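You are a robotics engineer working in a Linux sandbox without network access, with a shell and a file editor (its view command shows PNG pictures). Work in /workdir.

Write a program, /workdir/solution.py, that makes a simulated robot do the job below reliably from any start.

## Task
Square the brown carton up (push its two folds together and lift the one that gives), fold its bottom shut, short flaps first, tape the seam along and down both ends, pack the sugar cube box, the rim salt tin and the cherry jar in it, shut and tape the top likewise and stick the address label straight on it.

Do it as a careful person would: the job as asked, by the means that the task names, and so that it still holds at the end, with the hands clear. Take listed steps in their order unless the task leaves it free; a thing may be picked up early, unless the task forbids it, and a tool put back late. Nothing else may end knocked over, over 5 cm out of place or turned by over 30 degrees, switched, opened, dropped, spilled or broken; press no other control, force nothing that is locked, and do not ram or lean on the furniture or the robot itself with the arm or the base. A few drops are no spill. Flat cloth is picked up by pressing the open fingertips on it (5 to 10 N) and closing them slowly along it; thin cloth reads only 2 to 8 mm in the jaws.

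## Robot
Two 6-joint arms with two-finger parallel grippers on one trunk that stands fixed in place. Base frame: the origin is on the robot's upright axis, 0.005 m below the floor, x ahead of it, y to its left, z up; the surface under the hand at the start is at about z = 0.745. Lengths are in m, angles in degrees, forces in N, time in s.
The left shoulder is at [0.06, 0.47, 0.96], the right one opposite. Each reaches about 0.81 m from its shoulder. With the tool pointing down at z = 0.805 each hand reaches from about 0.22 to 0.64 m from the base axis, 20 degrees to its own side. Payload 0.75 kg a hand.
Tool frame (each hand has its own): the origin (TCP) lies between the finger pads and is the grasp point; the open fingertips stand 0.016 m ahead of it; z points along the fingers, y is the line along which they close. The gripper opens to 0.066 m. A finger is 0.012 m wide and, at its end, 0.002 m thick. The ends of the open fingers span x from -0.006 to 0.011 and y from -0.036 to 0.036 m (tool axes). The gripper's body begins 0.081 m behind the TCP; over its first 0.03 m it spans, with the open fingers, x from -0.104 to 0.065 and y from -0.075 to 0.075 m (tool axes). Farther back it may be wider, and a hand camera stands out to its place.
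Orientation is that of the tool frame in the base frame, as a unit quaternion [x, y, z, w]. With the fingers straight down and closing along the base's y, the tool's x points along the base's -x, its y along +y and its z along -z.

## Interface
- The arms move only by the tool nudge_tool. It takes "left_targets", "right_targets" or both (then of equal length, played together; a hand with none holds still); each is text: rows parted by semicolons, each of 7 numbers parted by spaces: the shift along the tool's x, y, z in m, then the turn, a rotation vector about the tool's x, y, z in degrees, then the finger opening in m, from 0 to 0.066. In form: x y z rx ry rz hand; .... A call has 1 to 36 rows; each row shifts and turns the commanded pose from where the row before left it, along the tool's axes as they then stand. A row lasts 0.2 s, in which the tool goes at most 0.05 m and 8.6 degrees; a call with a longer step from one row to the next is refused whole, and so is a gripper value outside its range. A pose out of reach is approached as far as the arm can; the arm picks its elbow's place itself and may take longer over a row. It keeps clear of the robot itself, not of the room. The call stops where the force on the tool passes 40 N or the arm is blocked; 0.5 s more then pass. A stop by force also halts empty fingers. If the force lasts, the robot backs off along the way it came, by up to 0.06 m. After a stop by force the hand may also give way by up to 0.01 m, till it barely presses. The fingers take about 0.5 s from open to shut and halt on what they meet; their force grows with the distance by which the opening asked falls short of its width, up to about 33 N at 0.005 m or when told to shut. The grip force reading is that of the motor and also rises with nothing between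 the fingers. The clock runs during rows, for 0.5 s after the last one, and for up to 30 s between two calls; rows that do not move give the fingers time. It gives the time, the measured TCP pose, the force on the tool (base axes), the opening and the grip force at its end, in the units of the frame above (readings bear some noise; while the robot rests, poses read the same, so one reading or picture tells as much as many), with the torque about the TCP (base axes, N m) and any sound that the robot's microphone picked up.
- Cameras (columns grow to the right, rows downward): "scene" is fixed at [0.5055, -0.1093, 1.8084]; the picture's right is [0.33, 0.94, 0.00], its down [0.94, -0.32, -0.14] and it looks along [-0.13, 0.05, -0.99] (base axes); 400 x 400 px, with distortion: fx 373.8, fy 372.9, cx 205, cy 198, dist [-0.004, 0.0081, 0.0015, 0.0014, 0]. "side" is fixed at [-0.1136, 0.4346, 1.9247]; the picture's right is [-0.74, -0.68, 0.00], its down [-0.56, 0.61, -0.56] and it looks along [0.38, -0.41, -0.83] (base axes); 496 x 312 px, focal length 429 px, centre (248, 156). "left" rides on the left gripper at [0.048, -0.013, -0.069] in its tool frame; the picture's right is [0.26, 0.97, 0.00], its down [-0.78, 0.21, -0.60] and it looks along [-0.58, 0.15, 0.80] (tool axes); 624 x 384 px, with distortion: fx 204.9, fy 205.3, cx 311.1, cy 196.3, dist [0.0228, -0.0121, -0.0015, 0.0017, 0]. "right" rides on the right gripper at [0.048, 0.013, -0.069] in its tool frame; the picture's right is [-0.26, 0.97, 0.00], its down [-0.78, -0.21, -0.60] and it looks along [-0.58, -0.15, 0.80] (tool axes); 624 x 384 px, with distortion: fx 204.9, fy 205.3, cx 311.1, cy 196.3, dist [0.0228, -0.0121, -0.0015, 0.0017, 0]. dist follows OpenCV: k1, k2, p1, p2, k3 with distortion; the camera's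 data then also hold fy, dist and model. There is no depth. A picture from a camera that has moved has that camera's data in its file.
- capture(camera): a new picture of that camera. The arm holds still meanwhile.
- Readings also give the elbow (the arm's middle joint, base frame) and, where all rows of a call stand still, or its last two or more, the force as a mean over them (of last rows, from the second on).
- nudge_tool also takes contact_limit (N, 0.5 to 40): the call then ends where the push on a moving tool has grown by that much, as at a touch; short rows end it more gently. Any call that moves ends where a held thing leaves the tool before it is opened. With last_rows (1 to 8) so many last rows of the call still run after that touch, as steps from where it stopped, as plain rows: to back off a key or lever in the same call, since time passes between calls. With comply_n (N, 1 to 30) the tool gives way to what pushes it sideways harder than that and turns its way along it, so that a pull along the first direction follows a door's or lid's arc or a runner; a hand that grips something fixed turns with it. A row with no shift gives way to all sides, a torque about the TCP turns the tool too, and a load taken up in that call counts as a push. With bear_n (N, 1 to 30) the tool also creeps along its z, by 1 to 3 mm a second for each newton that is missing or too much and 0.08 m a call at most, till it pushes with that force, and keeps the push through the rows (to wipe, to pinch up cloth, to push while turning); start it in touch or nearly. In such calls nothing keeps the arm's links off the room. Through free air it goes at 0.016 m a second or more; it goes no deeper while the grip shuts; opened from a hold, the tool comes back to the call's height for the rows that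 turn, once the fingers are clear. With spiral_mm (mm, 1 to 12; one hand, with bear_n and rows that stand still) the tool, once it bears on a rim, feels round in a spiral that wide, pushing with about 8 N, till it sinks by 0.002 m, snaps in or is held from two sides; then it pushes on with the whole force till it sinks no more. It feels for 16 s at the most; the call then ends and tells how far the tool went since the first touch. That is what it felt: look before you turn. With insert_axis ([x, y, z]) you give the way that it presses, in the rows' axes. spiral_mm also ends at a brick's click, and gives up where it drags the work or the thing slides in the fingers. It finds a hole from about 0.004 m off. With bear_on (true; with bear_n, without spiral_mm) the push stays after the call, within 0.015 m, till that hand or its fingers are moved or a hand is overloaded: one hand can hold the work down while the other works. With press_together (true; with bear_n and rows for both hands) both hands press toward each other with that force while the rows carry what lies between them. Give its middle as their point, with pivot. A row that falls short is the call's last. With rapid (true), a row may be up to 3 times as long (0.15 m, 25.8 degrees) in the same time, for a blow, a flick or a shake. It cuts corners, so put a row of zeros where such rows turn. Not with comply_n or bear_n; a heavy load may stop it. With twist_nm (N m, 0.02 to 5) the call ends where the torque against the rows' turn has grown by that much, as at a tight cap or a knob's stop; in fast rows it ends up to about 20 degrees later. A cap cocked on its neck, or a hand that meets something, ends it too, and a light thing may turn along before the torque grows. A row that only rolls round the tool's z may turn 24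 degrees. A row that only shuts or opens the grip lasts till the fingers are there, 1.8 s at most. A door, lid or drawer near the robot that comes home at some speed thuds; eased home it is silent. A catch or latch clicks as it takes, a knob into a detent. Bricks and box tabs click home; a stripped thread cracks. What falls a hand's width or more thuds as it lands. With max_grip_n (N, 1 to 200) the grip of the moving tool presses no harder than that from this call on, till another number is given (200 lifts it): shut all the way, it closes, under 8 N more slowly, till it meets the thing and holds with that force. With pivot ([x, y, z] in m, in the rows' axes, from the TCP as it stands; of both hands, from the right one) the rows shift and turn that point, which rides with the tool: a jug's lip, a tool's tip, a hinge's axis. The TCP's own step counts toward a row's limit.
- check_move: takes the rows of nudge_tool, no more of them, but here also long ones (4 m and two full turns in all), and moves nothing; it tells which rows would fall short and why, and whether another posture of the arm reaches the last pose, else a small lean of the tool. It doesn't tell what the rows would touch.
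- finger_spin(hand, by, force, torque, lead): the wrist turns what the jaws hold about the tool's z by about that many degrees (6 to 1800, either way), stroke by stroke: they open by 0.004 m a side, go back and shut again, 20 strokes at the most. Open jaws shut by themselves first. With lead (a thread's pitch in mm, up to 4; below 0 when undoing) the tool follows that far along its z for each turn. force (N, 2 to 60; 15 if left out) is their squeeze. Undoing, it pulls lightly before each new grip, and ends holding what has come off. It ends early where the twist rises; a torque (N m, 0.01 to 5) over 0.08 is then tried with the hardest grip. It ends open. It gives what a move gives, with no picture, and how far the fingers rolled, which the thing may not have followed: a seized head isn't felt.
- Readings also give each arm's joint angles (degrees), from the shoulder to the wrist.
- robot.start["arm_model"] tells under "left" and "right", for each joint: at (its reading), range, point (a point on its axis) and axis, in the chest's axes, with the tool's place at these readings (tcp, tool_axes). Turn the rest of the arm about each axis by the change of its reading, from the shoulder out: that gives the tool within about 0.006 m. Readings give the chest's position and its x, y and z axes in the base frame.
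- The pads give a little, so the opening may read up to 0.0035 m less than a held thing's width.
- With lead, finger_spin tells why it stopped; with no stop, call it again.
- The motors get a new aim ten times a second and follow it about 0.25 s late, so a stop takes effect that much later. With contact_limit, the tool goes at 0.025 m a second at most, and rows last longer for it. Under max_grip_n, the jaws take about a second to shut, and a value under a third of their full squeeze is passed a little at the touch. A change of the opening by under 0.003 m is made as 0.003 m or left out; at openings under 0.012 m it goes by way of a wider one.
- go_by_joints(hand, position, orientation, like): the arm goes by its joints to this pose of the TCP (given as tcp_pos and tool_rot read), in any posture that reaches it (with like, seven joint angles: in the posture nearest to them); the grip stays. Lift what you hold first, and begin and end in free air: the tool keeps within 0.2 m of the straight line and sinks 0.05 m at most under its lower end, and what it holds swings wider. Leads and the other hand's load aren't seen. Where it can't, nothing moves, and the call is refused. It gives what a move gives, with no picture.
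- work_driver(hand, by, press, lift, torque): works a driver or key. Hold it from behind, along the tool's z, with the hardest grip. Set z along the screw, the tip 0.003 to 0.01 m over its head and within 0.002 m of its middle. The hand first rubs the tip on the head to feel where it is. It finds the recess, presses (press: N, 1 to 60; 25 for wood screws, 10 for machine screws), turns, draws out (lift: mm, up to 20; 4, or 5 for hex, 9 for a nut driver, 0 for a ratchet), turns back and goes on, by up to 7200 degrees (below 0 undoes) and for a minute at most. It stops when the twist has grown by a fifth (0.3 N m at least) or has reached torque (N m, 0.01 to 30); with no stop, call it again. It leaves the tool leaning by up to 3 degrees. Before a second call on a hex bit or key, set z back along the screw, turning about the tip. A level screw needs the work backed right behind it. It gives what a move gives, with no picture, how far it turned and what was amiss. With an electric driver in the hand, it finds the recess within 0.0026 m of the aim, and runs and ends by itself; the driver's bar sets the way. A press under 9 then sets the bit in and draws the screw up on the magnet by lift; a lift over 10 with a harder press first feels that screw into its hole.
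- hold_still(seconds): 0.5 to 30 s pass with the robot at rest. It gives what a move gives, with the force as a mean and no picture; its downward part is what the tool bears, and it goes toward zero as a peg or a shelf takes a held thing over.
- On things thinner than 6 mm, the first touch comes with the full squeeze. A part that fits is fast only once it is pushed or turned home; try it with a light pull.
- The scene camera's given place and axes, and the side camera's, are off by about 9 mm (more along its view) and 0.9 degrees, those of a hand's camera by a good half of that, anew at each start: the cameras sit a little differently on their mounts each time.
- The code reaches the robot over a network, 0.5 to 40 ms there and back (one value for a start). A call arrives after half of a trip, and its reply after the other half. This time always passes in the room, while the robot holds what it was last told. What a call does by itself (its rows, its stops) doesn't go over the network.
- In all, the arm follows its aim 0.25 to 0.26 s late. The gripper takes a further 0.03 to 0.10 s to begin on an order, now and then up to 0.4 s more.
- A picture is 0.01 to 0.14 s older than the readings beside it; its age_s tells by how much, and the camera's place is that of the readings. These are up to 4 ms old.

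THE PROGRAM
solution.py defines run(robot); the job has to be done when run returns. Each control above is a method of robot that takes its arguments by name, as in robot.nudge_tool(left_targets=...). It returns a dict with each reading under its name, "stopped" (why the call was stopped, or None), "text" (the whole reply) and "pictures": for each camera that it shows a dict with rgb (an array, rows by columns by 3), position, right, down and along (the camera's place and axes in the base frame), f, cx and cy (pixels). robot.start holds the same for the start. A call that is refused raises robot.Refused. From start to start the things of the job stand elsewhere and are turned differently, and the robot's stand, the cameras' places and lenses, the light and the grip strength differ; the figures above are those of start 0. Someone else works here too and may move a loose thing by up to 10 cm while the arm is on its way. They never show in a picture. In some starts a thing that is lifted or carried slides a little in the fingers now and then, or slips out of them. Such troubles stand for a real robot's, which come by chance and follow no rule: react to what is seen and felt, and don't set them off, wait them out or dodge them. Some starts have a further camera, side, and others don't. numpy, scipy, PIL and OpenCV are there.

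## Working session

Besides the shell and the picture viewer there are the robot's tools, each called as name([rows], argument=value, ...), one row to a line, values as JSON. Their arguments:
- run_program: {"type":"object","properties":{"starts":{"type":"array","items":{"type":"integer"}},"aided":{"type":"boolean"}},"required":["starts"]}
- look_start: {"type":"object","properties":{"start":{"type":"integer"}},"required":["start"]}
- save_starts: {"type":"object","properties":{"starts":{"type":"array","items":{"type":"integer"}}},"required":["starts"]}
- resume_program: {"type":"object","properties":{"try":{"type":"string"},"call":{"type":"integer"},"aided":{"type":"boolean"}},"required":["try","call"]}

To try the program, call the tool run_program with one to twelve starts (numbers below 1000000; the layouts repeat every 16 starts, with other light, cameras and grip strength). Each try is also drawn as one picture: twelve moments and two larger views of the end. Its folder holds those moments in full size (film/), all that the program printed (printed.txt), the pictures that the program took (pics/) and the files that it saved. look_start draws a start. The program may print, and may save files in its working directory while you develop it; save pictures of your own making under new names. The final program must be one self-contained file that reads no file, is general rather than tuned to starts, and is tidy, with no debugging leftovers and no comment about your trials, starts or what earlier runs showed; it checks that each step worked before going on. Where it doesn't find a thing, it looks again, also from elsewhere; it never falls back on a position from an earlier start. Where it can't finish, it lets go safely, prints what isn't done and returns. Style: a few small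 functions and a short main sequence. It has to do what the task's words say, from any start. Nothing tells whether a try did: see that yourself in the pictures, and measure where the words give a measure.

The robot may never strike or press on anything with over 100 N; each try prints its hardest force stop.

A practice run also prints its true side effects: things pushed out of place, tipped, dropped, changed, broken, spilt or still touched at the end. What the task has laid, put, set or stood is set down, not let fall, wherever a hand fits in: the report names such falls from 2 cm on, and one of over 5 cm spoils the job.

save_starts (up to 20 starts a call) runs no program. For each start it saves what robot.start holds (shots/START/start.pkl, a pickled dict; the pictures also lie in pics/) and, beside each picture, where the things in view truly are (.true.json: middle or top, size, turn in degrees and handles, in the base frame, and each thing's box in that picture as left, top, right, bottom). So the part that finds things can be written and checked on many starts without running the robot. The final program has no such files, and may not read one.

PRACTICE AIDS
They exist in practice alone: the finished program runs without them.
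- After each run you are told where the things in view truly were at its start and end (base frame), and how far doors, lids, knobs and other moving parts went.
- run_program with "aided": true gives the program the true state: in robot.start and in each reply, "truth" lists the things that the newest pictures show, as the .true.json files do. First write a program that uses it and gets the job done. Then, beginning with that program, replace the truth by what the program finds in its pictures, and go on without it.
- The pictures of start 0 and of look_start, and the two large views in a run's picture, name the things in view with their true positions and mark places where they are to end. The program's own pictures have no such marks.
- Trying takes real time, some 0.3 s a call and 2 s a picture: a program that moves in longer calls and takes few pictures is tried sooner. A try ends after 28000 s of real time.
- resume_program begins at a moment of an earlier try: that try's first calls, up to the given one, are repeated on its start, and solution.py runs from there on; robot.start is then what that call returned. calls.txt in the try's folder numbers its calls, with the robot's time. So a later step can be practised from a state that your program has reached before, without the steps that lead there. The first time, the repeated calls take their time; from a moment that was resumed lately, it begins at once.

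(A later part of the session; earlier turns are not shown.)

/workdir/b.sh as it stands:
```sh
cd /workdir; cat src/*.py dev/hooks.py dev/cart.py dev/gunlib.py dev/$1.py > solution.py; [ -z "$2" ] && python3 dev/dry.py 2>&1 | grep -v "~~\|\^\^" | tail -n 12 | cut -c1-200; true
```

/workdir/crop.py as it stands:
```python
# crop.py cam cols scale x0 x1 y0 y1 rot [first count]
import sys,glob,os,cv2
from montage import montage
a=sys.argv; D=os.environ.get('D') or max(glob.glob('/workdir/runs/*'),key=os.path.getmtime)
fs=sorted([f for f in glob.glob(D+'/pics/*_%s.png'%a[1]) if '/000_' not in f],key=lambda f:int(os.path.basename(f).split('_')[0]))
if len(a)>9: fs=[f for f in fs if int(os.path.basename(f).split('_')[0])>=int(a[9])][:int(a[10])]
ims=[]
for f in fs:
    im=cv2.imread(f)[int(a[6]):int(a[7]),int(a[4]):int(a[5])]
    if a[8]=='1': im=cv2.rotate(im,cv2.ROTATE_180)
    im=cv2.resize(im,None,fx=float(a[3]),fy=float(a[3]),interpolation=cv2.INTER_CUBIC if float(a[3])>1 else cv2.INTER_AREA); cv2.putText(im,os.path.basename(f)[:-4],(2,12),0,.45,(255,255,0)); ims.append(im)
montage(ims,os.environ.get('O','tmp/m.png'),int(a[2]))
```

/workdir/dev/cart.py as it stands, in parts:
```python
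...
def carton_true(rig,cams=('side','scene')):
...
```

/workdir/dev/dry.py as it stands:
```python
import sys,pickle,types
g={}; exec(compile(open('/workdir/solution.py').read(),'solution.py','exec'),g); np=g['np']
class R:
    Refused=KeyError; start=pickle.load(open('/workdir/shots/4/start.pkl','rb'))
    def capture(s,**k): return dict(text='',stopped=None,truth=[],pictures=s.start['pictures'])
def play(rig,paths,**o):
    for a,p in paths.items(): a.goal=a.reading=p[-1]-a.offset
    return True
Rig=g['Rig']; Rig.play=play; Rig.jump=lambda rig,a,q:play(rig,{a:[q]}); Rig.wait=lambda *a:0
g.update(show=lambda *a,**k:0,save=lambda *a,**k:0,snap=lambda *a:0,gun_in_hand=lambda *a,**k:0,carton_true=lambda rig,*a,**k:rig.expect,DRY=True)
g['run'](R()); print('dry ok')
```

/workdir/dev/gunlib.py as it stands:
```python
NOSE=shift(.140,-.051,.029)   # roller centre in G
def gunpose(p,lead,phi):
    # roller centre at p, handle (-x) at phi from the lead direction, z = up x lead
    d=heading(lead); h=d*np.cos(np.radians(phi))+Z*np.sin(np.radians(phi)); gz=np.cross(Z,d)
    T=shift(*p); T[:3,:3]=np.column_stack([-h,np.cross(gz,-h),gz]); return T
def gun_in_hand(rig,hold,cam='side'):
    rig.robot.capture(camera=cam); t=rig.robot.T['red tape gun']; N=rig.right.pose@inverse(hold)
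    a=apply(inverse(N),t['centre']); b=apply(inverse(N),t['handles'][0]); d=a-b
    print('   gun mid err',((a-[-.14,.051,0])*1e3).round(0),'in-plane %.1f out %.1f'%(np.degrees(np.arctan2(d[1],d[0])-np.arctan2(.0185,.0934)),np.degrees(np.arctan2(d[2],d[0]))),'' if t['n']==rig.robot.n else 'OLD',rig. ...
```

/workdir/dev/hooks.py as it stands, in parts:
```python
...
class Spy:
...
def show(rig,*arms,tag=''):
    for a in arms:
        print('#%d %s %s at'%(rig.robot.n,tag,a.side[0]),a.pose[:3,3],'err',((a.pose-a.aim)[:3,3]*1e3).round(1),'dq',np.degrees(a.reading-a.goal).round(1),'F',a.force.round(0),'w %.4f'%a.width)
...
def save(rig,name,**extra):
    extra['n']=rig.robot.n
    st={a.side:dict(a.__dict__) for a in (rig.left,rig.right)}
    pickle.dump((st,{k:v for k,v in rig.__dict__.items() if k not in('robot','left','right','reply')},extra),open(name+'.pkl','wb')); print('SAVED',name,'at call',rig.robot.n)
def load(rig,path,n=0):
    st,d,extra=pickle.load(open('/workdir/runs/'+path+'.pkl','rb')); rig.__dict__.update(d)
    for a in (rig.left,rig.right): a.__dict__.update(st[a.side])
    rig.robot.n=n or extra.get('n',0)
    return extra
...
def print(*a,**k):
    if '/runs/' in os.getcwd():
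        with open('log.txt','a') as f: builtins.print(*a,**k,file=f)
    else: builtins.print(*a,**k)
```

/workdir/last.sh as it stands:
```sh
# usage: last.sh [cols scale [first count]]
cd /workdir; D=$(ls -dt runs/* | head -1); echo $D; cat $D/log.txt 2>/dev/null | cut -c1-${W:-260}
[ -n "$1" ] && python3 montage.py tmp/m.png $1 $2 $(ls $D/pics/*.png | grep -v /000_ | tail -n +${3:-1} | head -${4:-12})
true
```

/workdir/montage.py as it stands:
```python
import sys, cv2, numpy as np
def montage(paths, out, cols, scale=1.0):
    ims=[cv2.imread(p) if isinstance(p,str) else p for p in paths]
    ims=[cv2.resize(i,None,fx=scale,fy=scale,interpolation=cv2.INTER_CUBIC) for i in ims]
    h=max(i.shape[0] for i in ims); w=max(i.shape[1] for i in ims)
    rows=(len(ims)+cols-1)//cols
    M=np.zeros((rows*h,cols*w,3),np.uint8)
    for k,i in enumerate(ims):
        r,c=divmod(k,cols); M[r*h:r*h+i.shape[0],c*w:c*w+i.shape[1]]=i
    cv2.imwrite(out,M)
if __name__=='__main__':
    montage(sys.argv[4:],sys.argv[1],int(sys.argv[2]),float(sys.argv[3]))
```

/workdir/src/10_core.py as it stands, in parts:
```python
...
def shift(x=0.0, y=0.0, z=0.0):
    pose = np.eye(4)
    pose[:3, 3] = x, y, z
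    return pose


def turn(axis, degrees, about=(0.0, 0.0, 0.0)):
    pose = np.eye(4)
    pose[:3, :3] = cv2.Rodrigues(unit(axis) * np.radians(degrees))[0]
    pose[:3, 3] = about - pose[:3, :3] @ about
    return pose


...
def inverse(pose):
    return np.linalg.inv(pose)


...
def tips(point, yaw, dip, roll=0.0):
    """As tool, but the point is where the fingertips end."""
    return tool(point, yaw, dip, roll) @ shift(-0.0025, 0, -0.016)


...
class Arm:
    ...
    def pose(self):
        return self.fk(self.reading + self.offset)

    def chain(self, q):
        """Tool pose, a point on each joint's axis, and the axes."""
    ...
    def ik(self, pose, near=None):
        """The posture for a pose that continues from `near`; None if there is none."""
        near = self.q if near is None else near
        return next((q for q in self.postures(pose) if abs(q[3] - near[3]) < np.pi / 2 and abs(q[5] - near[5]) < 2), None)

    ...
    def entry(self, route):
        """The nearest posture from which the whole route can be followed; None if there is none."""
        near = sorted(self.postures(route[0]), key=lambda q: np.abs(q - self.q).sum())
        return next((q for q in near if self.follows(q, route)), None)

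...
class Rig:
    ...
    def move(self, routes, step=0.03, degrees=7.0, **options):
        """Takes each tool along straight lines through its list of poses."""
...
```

resume_program(try="037_start4", call=209, aided=true)

```text
start 4: the program ran to its end; ended at 304 s after 30 calls; force stops 0; side effects: gift carton back bottom is still touched; gift carton front bottom is still touched; gift gun is still touched; picture: runs/040_start4/film.png
truly, at the start (base frame, m): brown carton middle [0.401, -0.137, 0.744], turned -88.0 degrees; sugar cube box middle [0.337, 0.19, 0.759], turned 132.0 degrees; brown carton inside top [0.352, -0.139, 0.831], turned -88.0 degrees; rim salt tin middle [0.296, 0.061, 0.759], turned 123.0 degrees; cherry jar middle [0.429, 0.044, 0.772], turned 159.0 degrees; address label middle [0.541, 0.134, 0.817], turned -113.0 degrees; brown carton left bottom flap middle [0.305, -0.105, 0.751], turned to 0.0 degrees (shut 90.0, open 0.0); brown carton front bottom flap middle [0.302, -0.14, 0.744], turned to 0.0 degrees (shut 90.0, open 0.0); brown carton left wall middle [0.4, -0.102, 0.751], turned to 2.0 degrees (shut 90.0, open 0.0); brown carton back bottom flap middle [0.307, -0.31, 0.754], turned to 0.0 degrees (shut 90.0, open 0.0); brown carton back wall middle [0.406, -0.307, 0.754], turned to 178.0 degrees (shut 90.0, open 0.0); brown carton left top flap middle [0.495, -0.099, 0.751], turned to 0.0 degrees (shut 90.0, open 0.0); label feeder middle [0.565, 0.123, 0.78], turned -113.0 degrees; brown carton front top flap middle [0.5, -0.134, 0.744], turned to 0.0 degrees (shut 90.0, open 0.0); brown carton back top flap middle [0.505, -0.304, 0.754], turned to 0.0 degrees (shut 90.0, open 0.0)
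truly, at the end (base frame, m): brown carton middle [0.341, -0.275, 0.884], turned -22.0 degrees; sugar cube box middle [0.337, 0.19, 0.759], turned 132.0 degrees; brown carton inside top [0.374, -0.195, 0.933], turned -22.0 degrees; rim salt tin middle [0.296, 0.061, 0.759], turned 123.0 degrees; cherry jar middle [0.436, 0.049, 0.772], turned 161.0 degrees; address label middle [0.541, 0.134, 0.817], turned -113.0 degrees; brown carton left bottom flap middle [0.3, -0.163, 0.936], turned to 89.7 degrees (shut 90.0, open 0.0); red tape gun middle [0.476, -0.226, 1.095], turned 60.0 degrees; brown carton back bottom flap middle [0.387, -0.153, 0.94], turned to 89.3 degrees (shut 90.0, open 0.0); brown carton front bottom flap middle [0.357, -0.235, 0.94], turned to 89.1 degrees (shut 90.0, open 0.0); brown carton left wall middle [0.26, -0.148, 0.884], turned to 91.3 degrees (shut 90.0, open 0.0); brown carton back wall middle [0.403, -0.113, 0.884], turned to 88.7 degrees (shut 90.0, open 0.0); brown carton right bottom flap middle [0.445, -0.225, 0.936], turned to 89.7 degrees (shut 90.0, open 0.0); brown carton left top flap middle [0.26, -0.148, 0.789], turned to -0.0 degrees (shut 90.0, open 0.0); brown carton back top flap middle [0.403, -0.113, 0.785], turned to -0.1 degrees (shut 90.0, open 0.0); brown carton front top flap middle [0.342, -0.274, 0.785], turned to 2.1 degrees (shut 90.0, open 0.0)
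truly, parts that move: brown carton left bottom flap turns from 90 (shut) to 0 (open) degrees: 0 at the start, 0 to 89.7 on the way, 89.7 at the end; brown carton front bottom flap turns from 90 (shut) to 0 (open) degrees: 0 at the start, 0 to 89.1 on the way, 89.1 at the end; brown carton left wall turns from 90 (shut) to 0 (open) degrees: 2 at the start, 2 to 92.1 on the way, 91.3 at the end; brown carton back bottom flap turns from 90 (shut) to 0 (open) degrees: 0 at the start, 0 to 89.3 on the way, 89.3 at the end; brown carton back wall turns from 90 (shut) to 0 (open) degrees: 178 at the start, 87.9 to 178 on the way, 88.7 at the end; brown carton left top flap turns from 90 (shut) to 0 (open) degrees: 0 at the start, 0 to 0 on the way, -0 at the end; brown carton front top flap turns from 90 (shut) to 0 (open) degrees: 0 at the start, 0 to 5 on the way, 2.1 at the end; brown carton back top flap turns from 90 (shut) to 0 (open) degrees: 0 at the start, -0.1 to 1.7 on the way, -0.1 at the end
```

```bash
cd /workdir && W=150 ./last.sh; python3 crop.py side 3 2 130 370 20 240 0
```

```text
runs/040_start4
#214  r at [ 0.436 -0.589  0.766] err [ 0.3 -0.7 -0.4] dq [-0.   0.1 -0.1 -0.1 -0.1  0.3] F [-7.  3.  7.] w 0.0396
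#216  r at [ 0.436 -0.59   0.828] err [ 0.  -2.3  2. ] dq [-0.1 -0.3 -0.1 -0.9 -0.2  0.9] F [ -1.   0. -14.] w 0.0218
   gun mid err [  3.  -0. -11.] in-plane 0.0 out -18.1  [-0.34, 0.2, -0.24]
[[-27.194  -9.703 105.47   22.651  60.407 133.691]
 [  4.065  24.898  49.751  52.53   79.354 -58.429]]
   gun mid err [  2.  -0. -12.] in-plane -0.2 out -18.2  [-0.22, 0.3, 0.29]
SAVED ready at call 222
#223  r at [ 0.543 -0.26   1.068] err [ 2.1 -1.  -1.4] dq [-0.1  0.5 -0.6 -0.5  0.2  0.5] F [22.  3. -2.] w 0.0218
   K [ 0.373 -0.194  0.884] yaw -22.4 tilt 0.1 th 91.3 res 0.7 BB=88 FB=88 LB=89 RB=89 BT=0 LT=0
#227  r at [ 0.542 -0.258  1.101] err [1.4 0.8 0.4] dq [ 0.1  0.3 -0.6 -0.3  0.1  0.3] F [  1.   1. -14.] w 0.0218
   K [ 0.372 -0.194  0.884] yaw -22.3 tilt 0.0 th 91.3 res 0.7 BB=88 FB=88 LB=89 RB=89 BT=0 LT=0
#231  r at [ 0.508 -0.245  1.137] err [ 2.5 -1.4  6.4] dq [-0.  -0.2 -0.8 -0.5 -0.3  0. ] F [19.  1.  4.] w 0.0218
   K [ 0.372 -0.194  0.884] yaw -22.3 tilt 0.0 th 91.3 res 0.7 BB=88 FB=88 LB=89 RB=89 BT=0 LT=0
#235  r at [ 0.455 -0.223  1.138] err [ 2.1 -0.6  6.2] dq [ 0.  -0.2 -0.9 -0.7 -0.2  1.2] F [16.  3.  3.] w 0.0218
   K [ 0.372 -0.194  0.884] yaw -22.3 tilt 0.0 th 91.3 res 0.7 BB=89 FB=89 LB=89 RB=89 BT=0 LT=0
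   gun mid err [  3.  -1. -10.] in-plane -0.7 out -18.0  [0.18, 0.25, 0.25]
SAVED half at call 239
```

View /workdir/tmp/m.png

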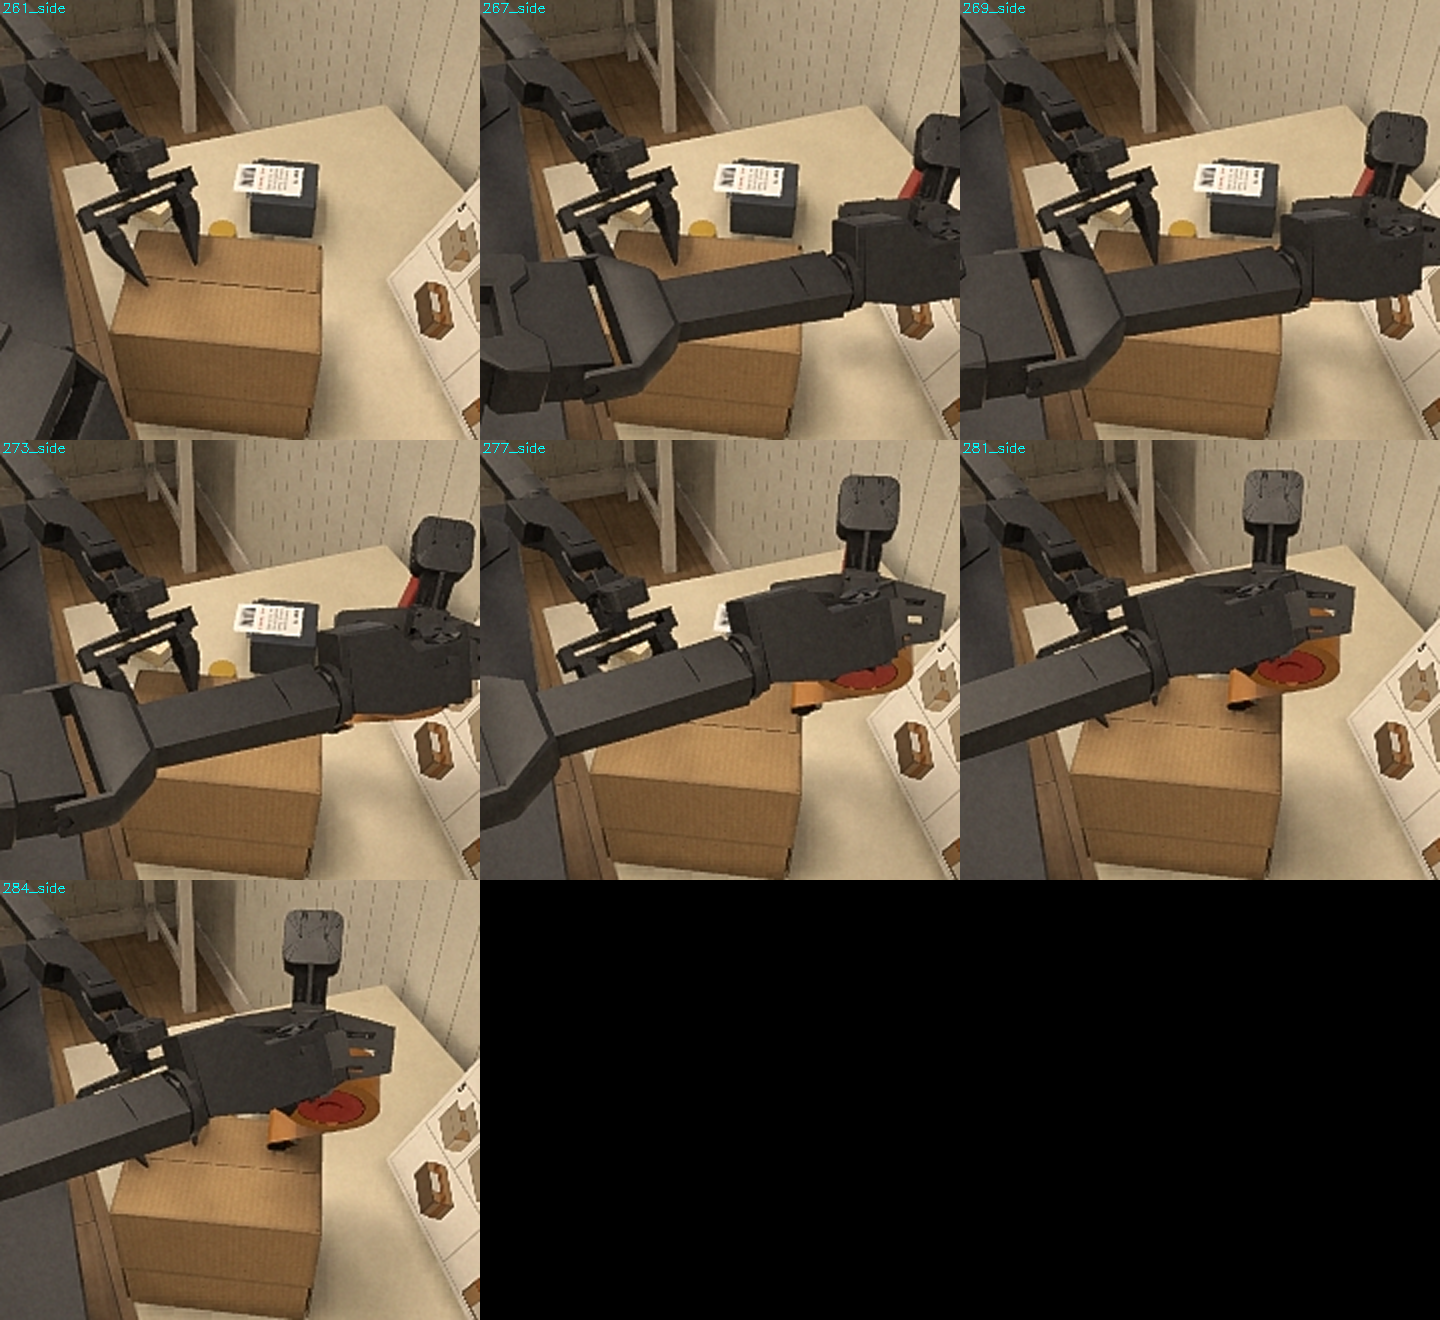

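```bash
cd /workdir && cat > dev/e22.py <<'E'
def run(robot):
    rig=Rig(Spy(robot)); L,R=rig.left,rig.right
    x=load(rig,'040_start4/ready'); K=rig.expect=x['K']
    hold=inverse(NOSE)@turn(Y,-18,[-.033,0,.014])@tips([-.030,-.019,.012],0,58,180)
    def where():
        show(rig,R); return carton_true(rig,('side','scene','left'))
    g=lambda x,z,phi: K@gunpose([x,0,z],180,phi)@hold
    print(R.entry([g(.14,.01,95),g(.137,.07,90),g(0,.07,80),g(-.137,.07,50),g(-.137,0,40)]))
    rig.move({R:[g(.16,.008,95)]},step=.015); gun_in_hand(rig,hold); save(rig,'ready',K=K,hold=hold)
    for p in ([(.133,.008,95)],[(.128,.008,95)],[(.128,.04,95)],[(.128,.058,95),(.128,.065,93),(.122,.067,90),(.11,.066,90)],[(.06,.066,80)]):
        rig.move({R:[g(*a) for a in p]},step=.005,degrees=3); where()
    gun_in_hand(rig,hold); save(rig,'half',K=K,hold=hold)
E
sh b.sh e22
```

```text
[ 0.191  0.357  1.194  0.641  1.284 -1.047]
dry ok
```

resume_program(try="040_start4", call=222, aided=true)

```text
start 4: the program ran to its end; ended at 308 s after 23 calls; force stops 0; side effects: gift carton back bottom is still touched; gift carton front bottom is still touched; gift gun is still touched; picture: runs/041_start4/film.png
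truly, at the start (base frame, m): brown carton middle [0.401, -0.137, 0.744], turned -88.0 degrees; sugar cube box middle [0.337, 0.19, 0.759], turned 132.0 degrees; brown carton inside top [0.352, -0.139, 0.831], turned -88.0 degrees; rim salt tin middle [0.296, 0.061, 0.759], turned 123.0 degrees; cherry jar middle [0.429, 0.044, 0.772], turned 159.0 degrees; address label middle [0.541, 0.134, 0.817], turned -113.0 degrees; brown carton left bottom flap middle [0.305, -0.105, 0.751], turned to 0.0 degrees (shut 90.0, open 0.0); brown carton front bottom flap middle [0.302, -0.14, 0.744], turned to 0.0 degrees (shut 90.0, open 0.0); brown carton left wall middle [0.4, -0.102, 0.751], turned to 2.0 degrees (shut 90.0, open 0.0); brown carton back bottom flap middle [0.307, -0.31, 0.754], turned to 0.0 degrees (shut 90.0, open 0.0); brown carton back wall middle [0.406, -0.307, 0.754], turned to 178.0 degrees (shut 90.0, open 0.0); brown carton left top flap middle [0.495, -0.099, 0.751], turned to 0.0 degrees (shut 90.0, open 0.0); label feeder middle [0.565, 0.123, 0.78], turned -113.0 degrees; brown carton front top flap middle [0.5, -0.134, 0.744], turned to 0.0 degrees (shut 90.0, open 0.0); brown carton back top flap middle [0.505, -0.304, 0.754], turned to 0.0 degrees (shut 90.0, open 0.0)
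truly, at the end (base frame, m): brown carton middle [0.337, -0.274, 0.884], turned -22.0 degrees; sugar cube box middle [0.337, 0.19, 0.759], turned 132.0 degrees; brown carton inside top [0.37, -0.194, 0.933], turned -22.0 degrees; rim salt tin middle [0.296, 0.061, 0.759], turned 123.0 degrees; cherry jar middle [0.436, 0.049, 0.772], turned 161.0 degrees; address label middle [0.541, 0.134, 0.817], turned -113.0 degrees; brown carton left bottom flap middle [0.298, -0.163, 0.936], turned to 89.7 degrees (shut 90.0, open 0.0); red tape gun middle [0.453, -0.227, 1.102], turned -18.0 degrees; brown carton back bottom flap middle [0.387, -0.153, 0.939], turned to 89.9 degrees (shut 90.0, open 0.0); brown carton front bottom flap middle [0.354, -0.234, 0.939], turned to 90.0 degrees (shut 90.0, open 0.0); brown carton left wall middle [0.258, -0.147, 0.884], turned to 90.0 degrees (shut 90.0, open 0.0); brown carton back wall middle [0.403, -0.113, 0.884], turned to 90.0 degrees (shut 90.0, open 0.0); brown carton right bottom flap middle [0.443, -0.223, 0.936], turned to 89.7 degrees (shut 90.0, open 0.0); brown carton left top flap middle [0.258, -0.147, 0.789], turned to -0.0 degrees (shut 90.0, open 0.0); brown carton back top flap middle [0.403, -0.113, 0.785], turned to -0.0 degrees (shut 90.0, open 0.0); brown carton right wall middle [0.483, -0.24, 0.884], turned to 90.0 degrees (shut 90.0, open 0.0)
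truly, parts that move: brown carton left bottom flap turns from 90 (shut) to 0 (open) degrees: 0 at the start, 0 to 89.7 on the way, 89.7 at the end; brown carton front bottom flap turns from 90 (shut) to 0 (open) degrees: 0 at the start, 0 to 90 on the way, 90 at the end; brown carton left wall turns from 90 (shut) to 0 (open) degrees: 2 at the start, 2 to 91.3 on the way, 90 at the end; brown carton back bottom flap turns from 90 (shut) to 0 (open) degrees: 0 at the start, 0 to 89.9 on the way, 89.9 at the end; brown carton back wall turns from 90 (shut) to 0 (open) degrees: 178 at the start, 88.7 to 178 on the way, 90 at the end; brown carton left top flap turns from 90 (shut) to 0 (open) degrees: 0 at the start, 0 to 0 on the way, -0 at the end; brown carton front top flap turns from 90 (shut) to 0 (open) degrees: 0 at the start, 0 to 2.1 on the way, 2.1 at the end; brown carton back top flap turns from 90 (shut) to 0 (open) degrees: 0 at the start, -0.1 to 0 on the way, -0 at the end
```

```bash
cd /workdir && W=150 ./last.sh; python3 crop.py side 4 1.5 130 370 20 240 0; O=tmp/m2.png python3 crop.py scene 5 1 50 350 50 350 0
```

```text
runs/041_start4
[ 0.191  0.357  1.194  0.641  1.284 -1.047]
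   gun mid err [-2.  0. -1.] in-plane -0.8 out -0.3  [0.25, -0.21, -0.17]
SAVED ready at call 224
#225  r at [ 0.544 -0.257  1.071] err [ 2.  -0.8 -1. ] dq [-0.   0.2 -0.2 -0.2 -0.3 -0. ] F [24.  4.  1.] w 0.0218
   K [ 0.373 -0.194  0.884] yaw -22.4 tilt 0.1 th 91.3 res 0.7 BB=88 FB=88 LB=89 RB=89 BT=0 LT=0
#229  r at [ 0.542 -0.257  1.071] err [ 4.  -3.  -0.5] dq [-0.3  0.3 -0.4 -0.3 -0.3 -0.5] F [26.  4.  2.] w 0.0218
   K [ 0.372 -0.194  0.884] yaw -22.4 tilt 0.1 th 91.3 res 0.7 BB=88 FB=88 LB=89 RB=89 BT=0 LT=0
#233  r at [ 0.54  -0.257  1.104] err [ 2.5 -2.5  0.3] dq [-0.2  0.2 -0.4 -0.4 -0.1 -0.9] F [-18.  -5. -14.] w 0.0218
   K [ 0.372 -0.194  0.884] yaw -22.4 tilt 0.1 th 91.3 res 0.7 BB=88 FB=88 LB=89 RB=89 BT=0 LT=0
#237  r at [ 0.508 -0.243  1.138] err [ 1.9 -2.1  4.6] dq [-0.2 -0.1 -0.7 -0.4  0.1  0.2] F [21.  5.  8.] w 0.0218
   K [ 0.37  -0.193  0.884] yaw -22.4 tilt 0.0 th 90.0 res 0.7 BB=89 FB=89 LB=89 RB=89 BT=0 LT=0
#241  r at [ 0.431 -0.21   1.141] err [ 1.2 -0.2  5.4] dq [-0.1 -0.3 -0.3  0.2 -0.3 -0.3] F [14.  5.  5.] w 0.0218
   K [ 0.37  -0.193  0.884] yaw -22.4 tilt 0.0 th 90.0 res 0.7 BB=89 FB=90 LB=89 RB=89 BT=0 LT=0
   gun mid err [ 0. -0.  0.] in-plane -0.8 out -0.5  [-0.05, 0.35, 0.13]
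SAVED half at call 245
```

View /workdir/tmp/m.png

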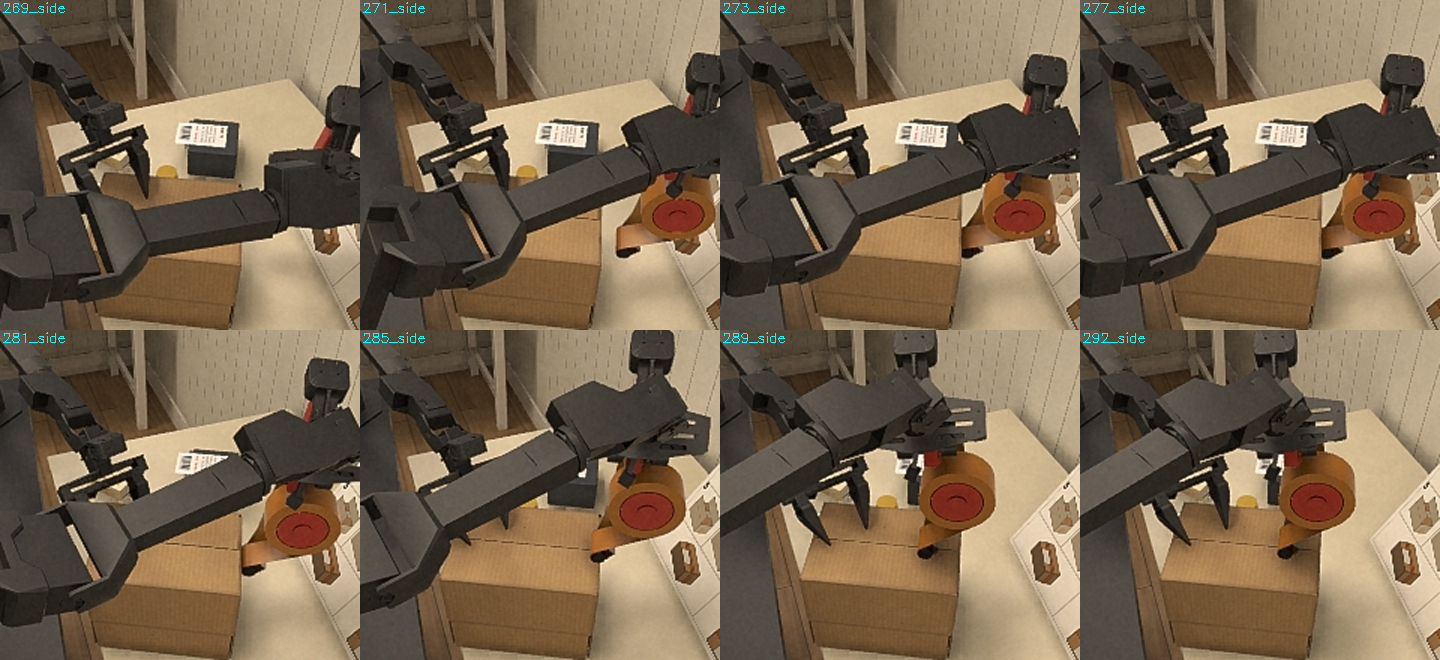

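```bash
cd /workdir && python3 crop.py side 3 5 230 330 130 230 0 281 3; ls runs/041_start4/film; O=tmp/m2.png python3 crop.py scene 2 2 0 400 0 400 0 286 2
```

```text
00_259s.png
01_274s.png
02_274s.png
03_291s.png
04_297s.png
05_298s.png
06_298s.png
07_300s.png
08_304s.png
09_308s.png
10_308s.png
11_308s.png
```

View /workdir/tmp/m.png

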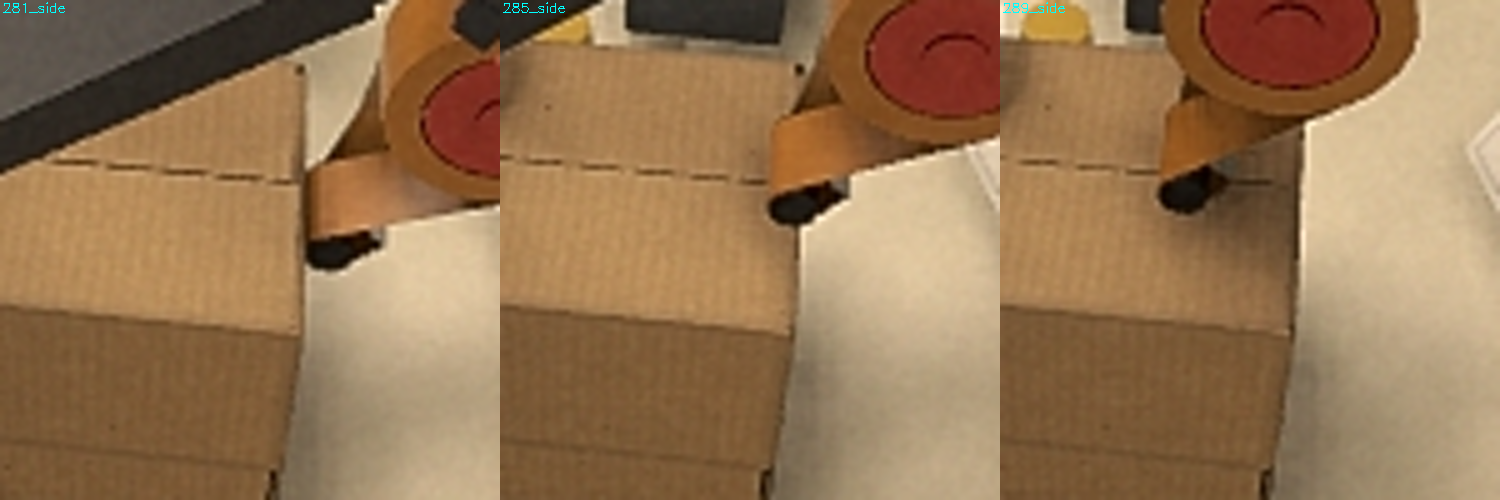

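```bash
cd /workdir && cat > dev/e23.py <<'E'
def run(robot):
    rig=Rig(Spy(robot)); L,R=rig.left,rig.right
    x=load(rig,'041_start4/half'); K=rig.expect=x['K']; hold=x['hold']
    def where():
        show(rig,R); return carton_true(rig,('side','left'))
    g=lambda x,z,phi: K@gunpose([x,0,z],180,phi)@hold
    rig.move({L:[shift(0,.05,.04)@L.aim,K@tips([0,.15,.10],-50,55)]},step=.01); where()
    for p in ([(0,.066,80)],[(-.04,.066,100)],[(-.04,.066,125)],[(-.06,.085,125)],[(-.06,.16,110)]):
        rig.move({R:[g(*a) for a in p]},step=.006,degrees=3); where()
E
sh b.sh e23
```

```text
dry ok
```

resume_program(try="041_start4", call=245, aided=true)

```text
start 4: the program ran to its end; ended at 327 s after 18 calls; force stops 0; side effects: gift gun is still touched; picture: runs/042_start4/film.png
truly, at the start (base frame, m): brown carton middle [0.401, -0.137, 0.744], turned -88.0 degrees; sugar cube box middle [0.337, 0.19, 0.759], turned 132.0 degrees; brown carton inside top [0.352, -0.139, 0.831], turned -88.0 degrees; rim salt tin middle [0.296, 0.061, 0.759], turned 123.0 degrees; cherry jar middle [0.429, 0.044, 0.772], turned 159.0 degrees; address label middle [0.541, 0.134, 0.817], turned -113.0 degrees; brown carton left bottom flap middle [0.305, -0.105, 0.751], turned to 0.0 degrees (shut 90.0, open 0.0); brown carton front bottom flap middle [0.302, -0.14, 0.744], turned to 0.0 degrees (shut 90.0, open 0.0); brown carton left wall middle [0.4, -0.102, 0.751], turned to 2.0 degrees (shut 90.0, open 0.0); brown carton back bottom flap middle [0.307, -0.31, 0.754], turned to 0.0 degrees (shut 90.0, open 0.0); brown carton back wall middle [0.406, -0.307, 0.754], turned to 178.0 degrees (shut 90.0, open 0.0); brown carton left top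 flap middle [0.495, -0.099, 0.751], turned to 0.0 degrees (shut 90.0, open 0.0); label feeder middle [0.565, 0.123, 0.78], turned -113.0 degrees; brown carton front top flap middle [0.5, -0.134, 0.744], turned to 0.0 degrees (shut 90.0, open 0.0); brown carton back top flap middle [0.505, -0.304, 0.754], turned to 0.0 degrees (shut 90.0, open 0.0)
truly, at the end (base frame, m): brown carton middle [0.337, -0.273, 0.884], turned -22.0 degrees; sugar cube box middle [0.337, 0.19, 0.759], turned 132.0 degrees; brown carton inside top [0.371, -0.193, 0.933], turned -22.0 degrees; rim salt tin middle [0.296, 0.061, 0.759], turned 123.0 degrees; cherry jar middle [0.436, 0.049, 0.772], turned 161.0 degrees; address label middle [0.541, 0.134, 0.817], turned -113.0 degrees; red tape gun middle [0.407, -0.209, 1.16], turned 158.0 degrees; brown carton back bottom flap middle [0.387, -0.152, 0.94], turned to 88.8 degrees (shut 90.0, open 0.0); brown carton back wall middle [0.403, -0.112, 0.884], turned to 90.0 degrees (shut 90.0, open 0.0); brown carton left bottom flap middle [0.298, -0.163, 0.936], turned to 89.7 degrees (shut 90.0, open 0.0); brown carton right bottom flap middle [0.443, -0.223, 0.936], turned to 89.7 degrees (shut 90.0, open 0.0); brown carton front bottom flap middle [0.354, -0.233, 0.94], turned to 88.8 degrees (shut 90.0, open 0.0); brown carton back top flap middle [0.403, -0.113, 0.785], turned to 0.4 degrees (shut 90.0, open 0.0); brown carton left wall middle [0.258, -0.146, 0.884], turned to 90.0 degrees (shut 90.0, open 0.0); brown carton right wall middle [0.483, -0.239, 0.884], turned to 90.0 degrees (shut 90.0, open 0.0); brown carton left top flap middle [0.258, -0.146, 0.789], turned to -0.0 degrees (shut 90.0, open 0.0)
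truly, parts that move: brown carton left bottom flap turns from 90 (shut) to 0 (open) degrees: 0 at the start, 0 to 89.7 on the way, 89.7 at the end; brown carton front bottom flap turns from 90 (shut) to 0 (open) degrees: 0 at the start, 0 to 90 on the way, 88.8 at the end; brown carton left wall turns from 90 (shut) to 0 (open) degrees: 2 at the start, 2 to 91.3 on the way, 90 at the end; brown carton back bottom flap turns from 90 (shut) to 0 (open) degrees: 0 at the start, 0 to 89.9 on the way, 88.8 at the end; brown carton back wall turns from 90 (shut) to 0 (open) degrees: 178 at the start, 88.7 to 178 on the way, 90 at the end; brown carton left top flap turns from 90 (shut) to 0 (open) degrees: 0 at the start, 0 to 0 on the way, -0 at the end; brown carton front top flap turns from 90 (shut) to 0 (open) degrees: 0 at the start, 0 to 2.1 on the way, 1.9 at the end; brown carton back top flap turns from 90 (shut) to 0 (open) degrees: 0 at the start, -0.1 to 0.4 on the way, 0.4 at the end
```

```bash
cd /workdir && W=150 ./last.sh; python3 crop.py side 3 3 160 330 100 230 0; O=tmp/m2.png python3 crop.py left 3 .82 0 624 0 384 1; python3 montage.py tmp/m.png 1 1 tmp/m.png tmp/m2.png
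```

```text
runs/042_start4
  #246 nudge_tool None heard: rip
#246  r at [ 0.431 -0.21   1.142] err [ 0.9 -0.4  6.2] dq [-0.1 -0.4 -0.3  0.2 -0.3 -0.1] F [13.  5.  5.] w 0.0218
   K [ 0.37  -0.193  0.884] yaw -22.4 tilt 0.0 th 90.0 res 0.7 BB=89 FB=89 LB=89 RB=89 BT=0 LT=0
  #249 nudge_tool None heard: snap, rip
#249  r at [ 0.376 -0.189  1.143] err [ 1.5 -1.6  7.1] dq [-0.4 -0.4 -0.6  0.1  0.1 -0.4] F [13.  8.  8.] w 0.0218
   K [ 0.37  -0.193  0.884] yaw -22.4 tilt 0.0 th 90.0 res 0.7 BB=88 FB=88 LB=89 RB=89 BT=0 LT=0
  #252 nudge_tool None heard: rip
#252  r at [ 0.398 -0.196  1.13 ] err [1.6 0.6 4.7] dq [-0.2  0.  -0.6  0.5  0.   0.6] F [-12.  -4.  -8.] w 0.0218
   K [ 0.37  -0.192  0.884] yaw -22.4 tilt 0.0 th 90.0 res 0.7 BB=88 FB=88 LB=89 RB=89 BT=0 LT=0
  #255 nudge_tool None heard: rip
#255  r at [ 0.46  -0.222  1.084] err [ 0.2 -0.1  2.3] dq [-0.  -0.1 -0.2  0.   0.1  0.4] F [-18.  -3.  -9.] w 0.0218
   K [ 0.37  -0.192  0.884] yaw -22.4 tilt 0.0 th 90.0 res 0.6 BB=88 FB=88 LB=89 RB=89 BT=0 LT=0 RT=0
#258  r at [ 0.442 -0.214  1.1  ] err [ 1.   0.5 -0.3] dq [ 0.   0.4 -0.5 -0.   0.3  0.1] F [19.  5. -0.] w 0.0218
   K [ 0.37  -0.192  0.884] yaw -22.4 tilt 0.0 th 90.0 res 0.7 BB=88 FB=88 LB=89 RB=89 BT=0 LT=0
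  #261 nudge_tool None heard: snap
#261  r at [ 0.407 -0.2    1.205] err [ 1.3 -0.6 -0.2] dq [-0.1  0.4 -0.5 -0.1  0.4  0.2] F [  2.   0. -13.] w 0.0218
   K [ 0.37  -0.192  0.884] yaw -22.4 tilt 0.0 th 90.0 res 0.7 BB=88 FB=88 LB=89 RB=89 BT=0 LT=0
```

View /workdir/tmp/m.png

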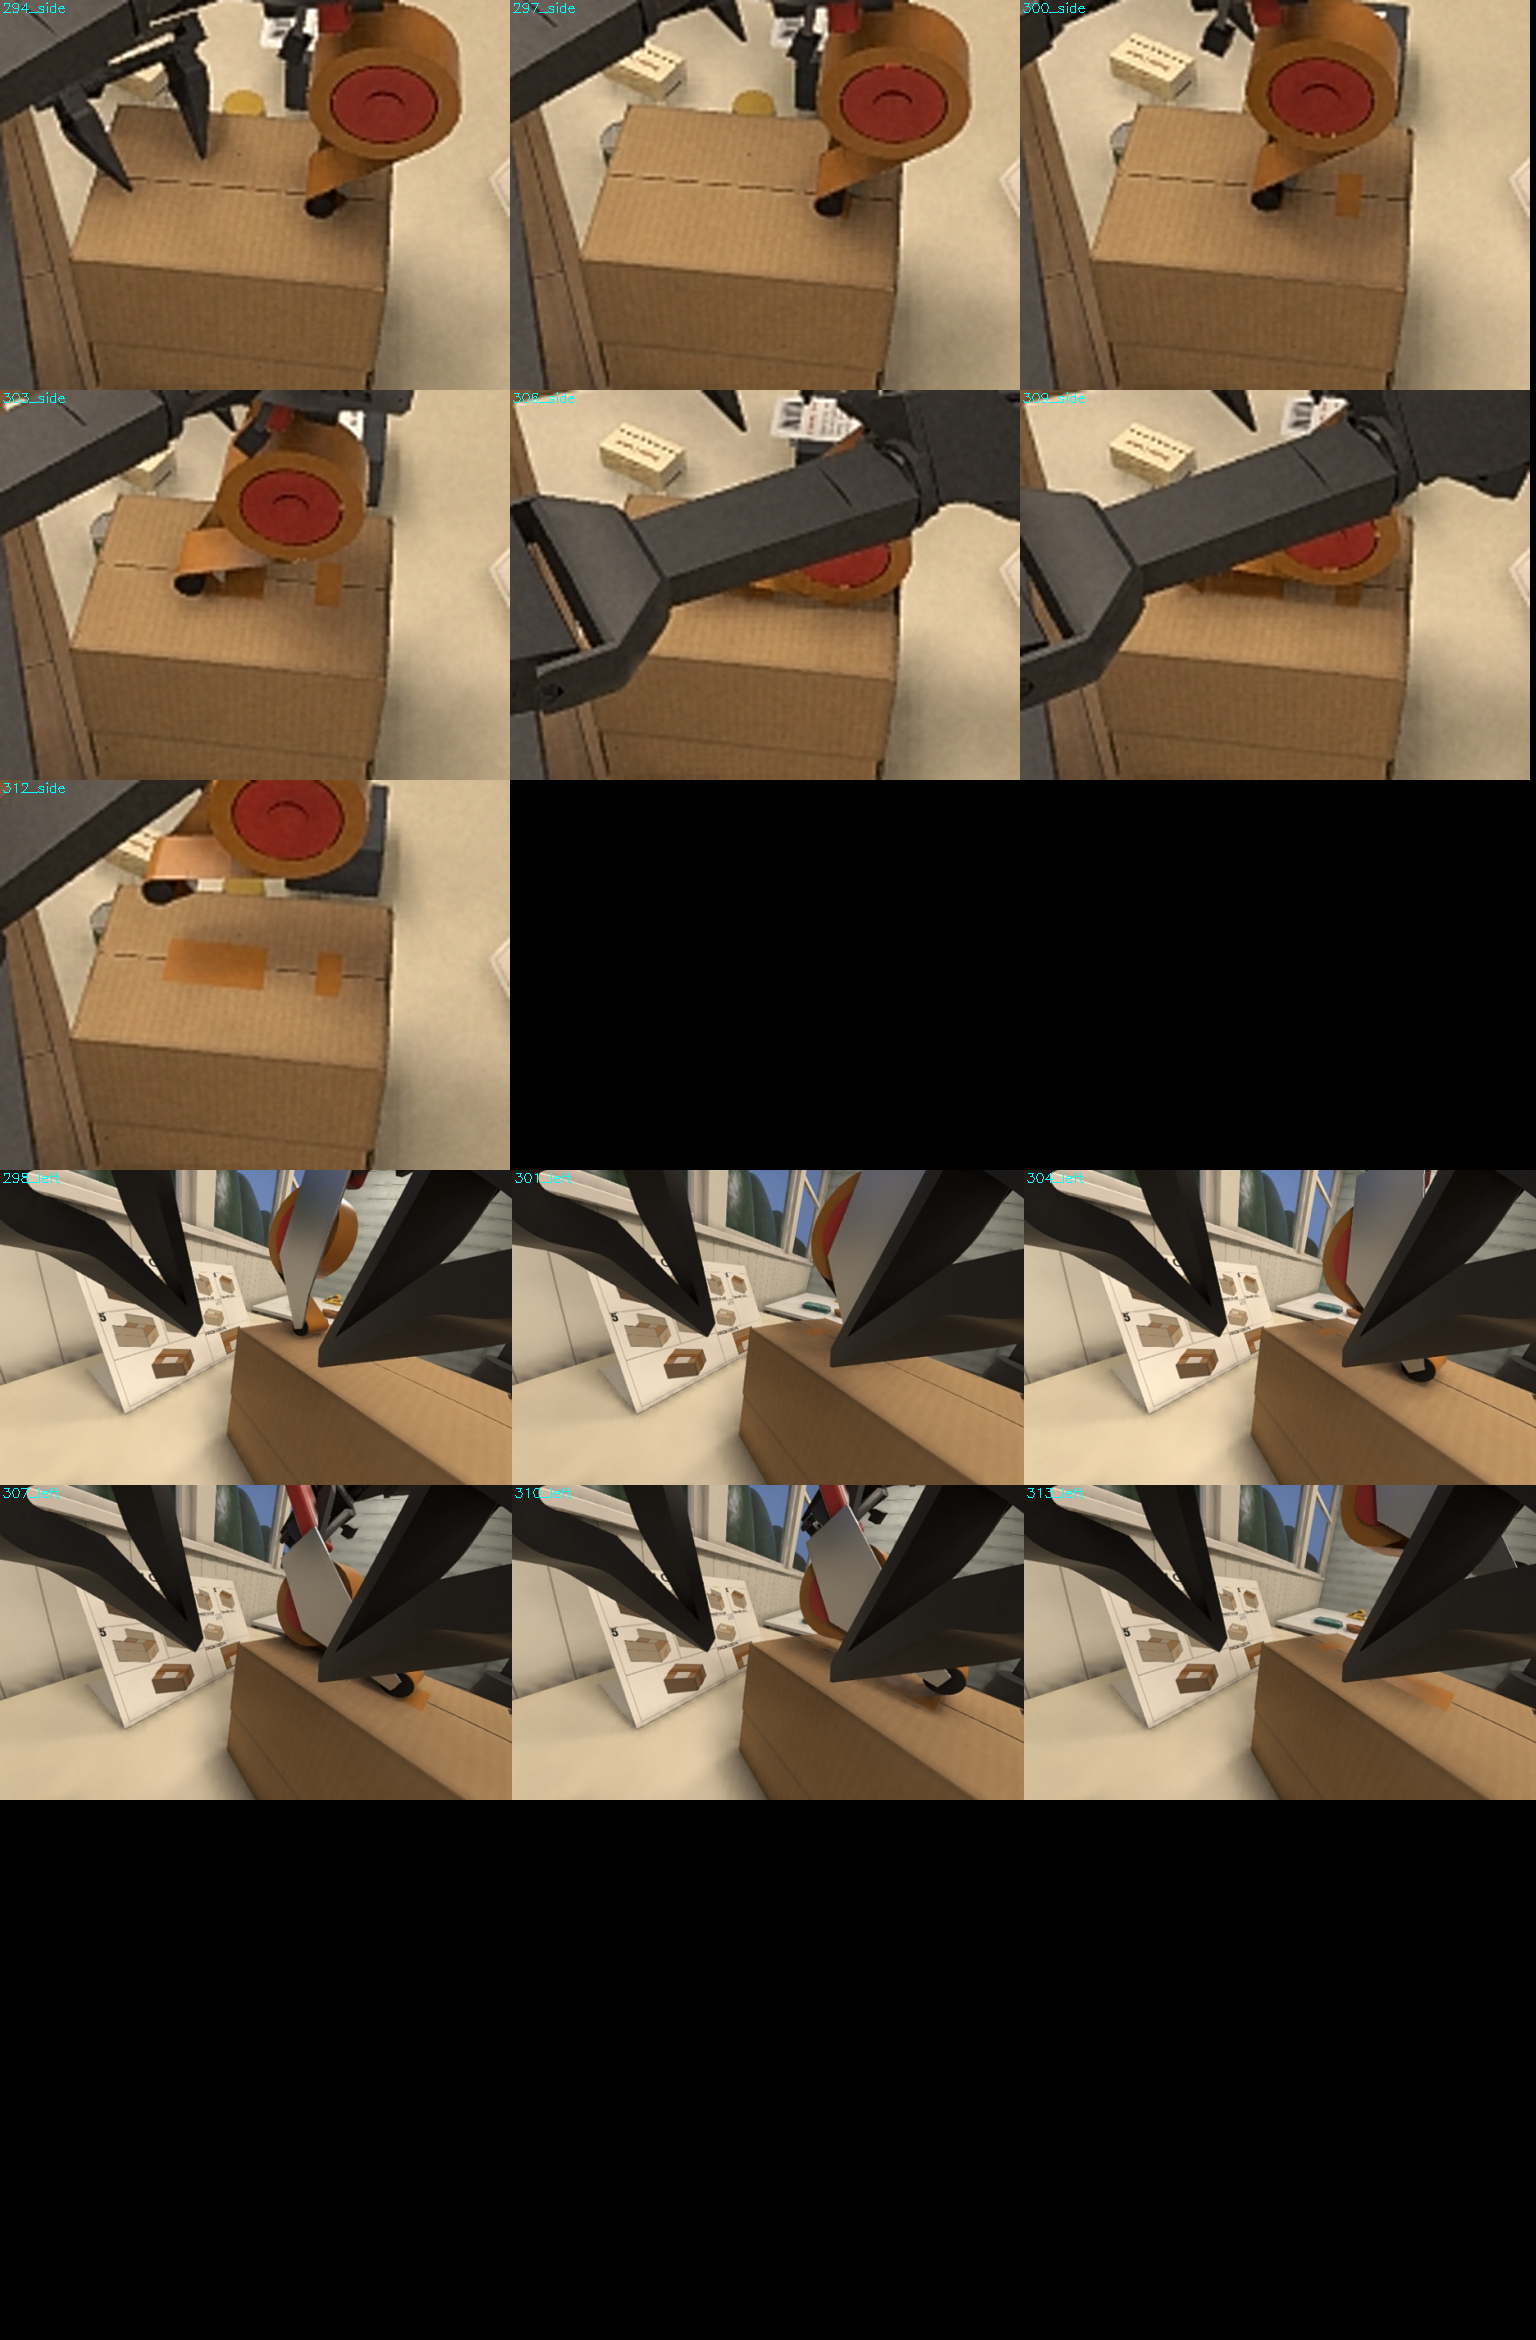

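```bash
cd /workdir && cat >> dev/hooks.py <<'E'
LOG=[]
def rec(rig,*arms):
    for a in arms:
        o=a.offset; a.offset=0*o; q=a.ik(a.sent,a.reading); a.offset=o
        if q is None: continue
        P,pts,ax=a.chain(a.reading); tau=np.cross(ax,P[:3,3]-pts)@a.force+ax@np.array(rig.reply[a.side+'_ft_torque'])
        LOG.append((a.side,q,a.reading.copy(),tau))
    pickle.dump(LOG,open('servo.pkl' if '/runs/' in os.getcwd() else '/tmp/servo.pkl','wb'))
E
cat > dev/e24.py <<'E'
def run(robot):
    rig=Rig(Spy(robot)); L,R=rig.left,rig.right
    x=load(rig,'041_start4/ready'); K=rig.expect=x['K']; hold=x['hold']
    def where():
        rec(rig,L,R); k=carton_true(rig,('side',)); N=inverse(k)@R.pose@inverse(hold); print('#%d'%rig.robot.n,N[:3,3],'F',(R.force@K[:3,:3]).round(0),'L',L.force.round(0))
    g=lambda x,z,phi: K@gunpose([x,0,z],180,phi)@hold
    for i in range(3): rig.move({L:[shift(z=-.006)@L.aim]},step=.005); rec(rig,L)
    for p in ([(.128,.008,95)],[(.122,.008,95)],[(.116,.008,95)],[(.116,.025,95)],[(.116,.045,95)],[(.116,.056,95)],[(.116,.068,93)],[(.105,.066,90),(.10,.055,90)],[(.06,.055,88)],[(.02,.055,88)]):
        rig.move({R:[g(*a) for a in p]},step=.005,degrees=3); where()
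    gun_in_hand(rig,hold); save(rig,'half',K=K,hold=hold)
E
sh b.sh e24
```

```text
#224 [0.128 0.    0.008] F [-19. -13. -13.] L [ 1. -3. 10.]
#224 [ 0.122 -0.     0.008] F [-19. -13. -13.] L [ 1. -3. 10.]
#224 [0.116 0.    0.008] F [-19. -13. -13.] L [ 1. -3. 10.]
#224 [0.116 0.    0.025] F [-19. -13. -13.] L [ 1. -3. 10.]
#224 [0.116 0.    0.045] F [-19. -13. -13.] L [ 1. -3. 10.]
#224 [0.116 0.    0.056] F [-19. -13. -13.] L [ 1. -3. 10.]
#224 [ 0.116 -0.     0.068] F [-19. -13. -13.] L [ 1. -3. 10.]
#224 [0.1   0.    0.055] F [-19. -13. -13.] L [ 1. -3. 10.]
#224 [0.06  0.    0.055] F [-19. -13. -13.] L [ 1. -3. 10.]
#224 [ 0.02  -0.     0.055] F [-19. -13. -13.] L [ 1. -3. 10.]
dry ok
```

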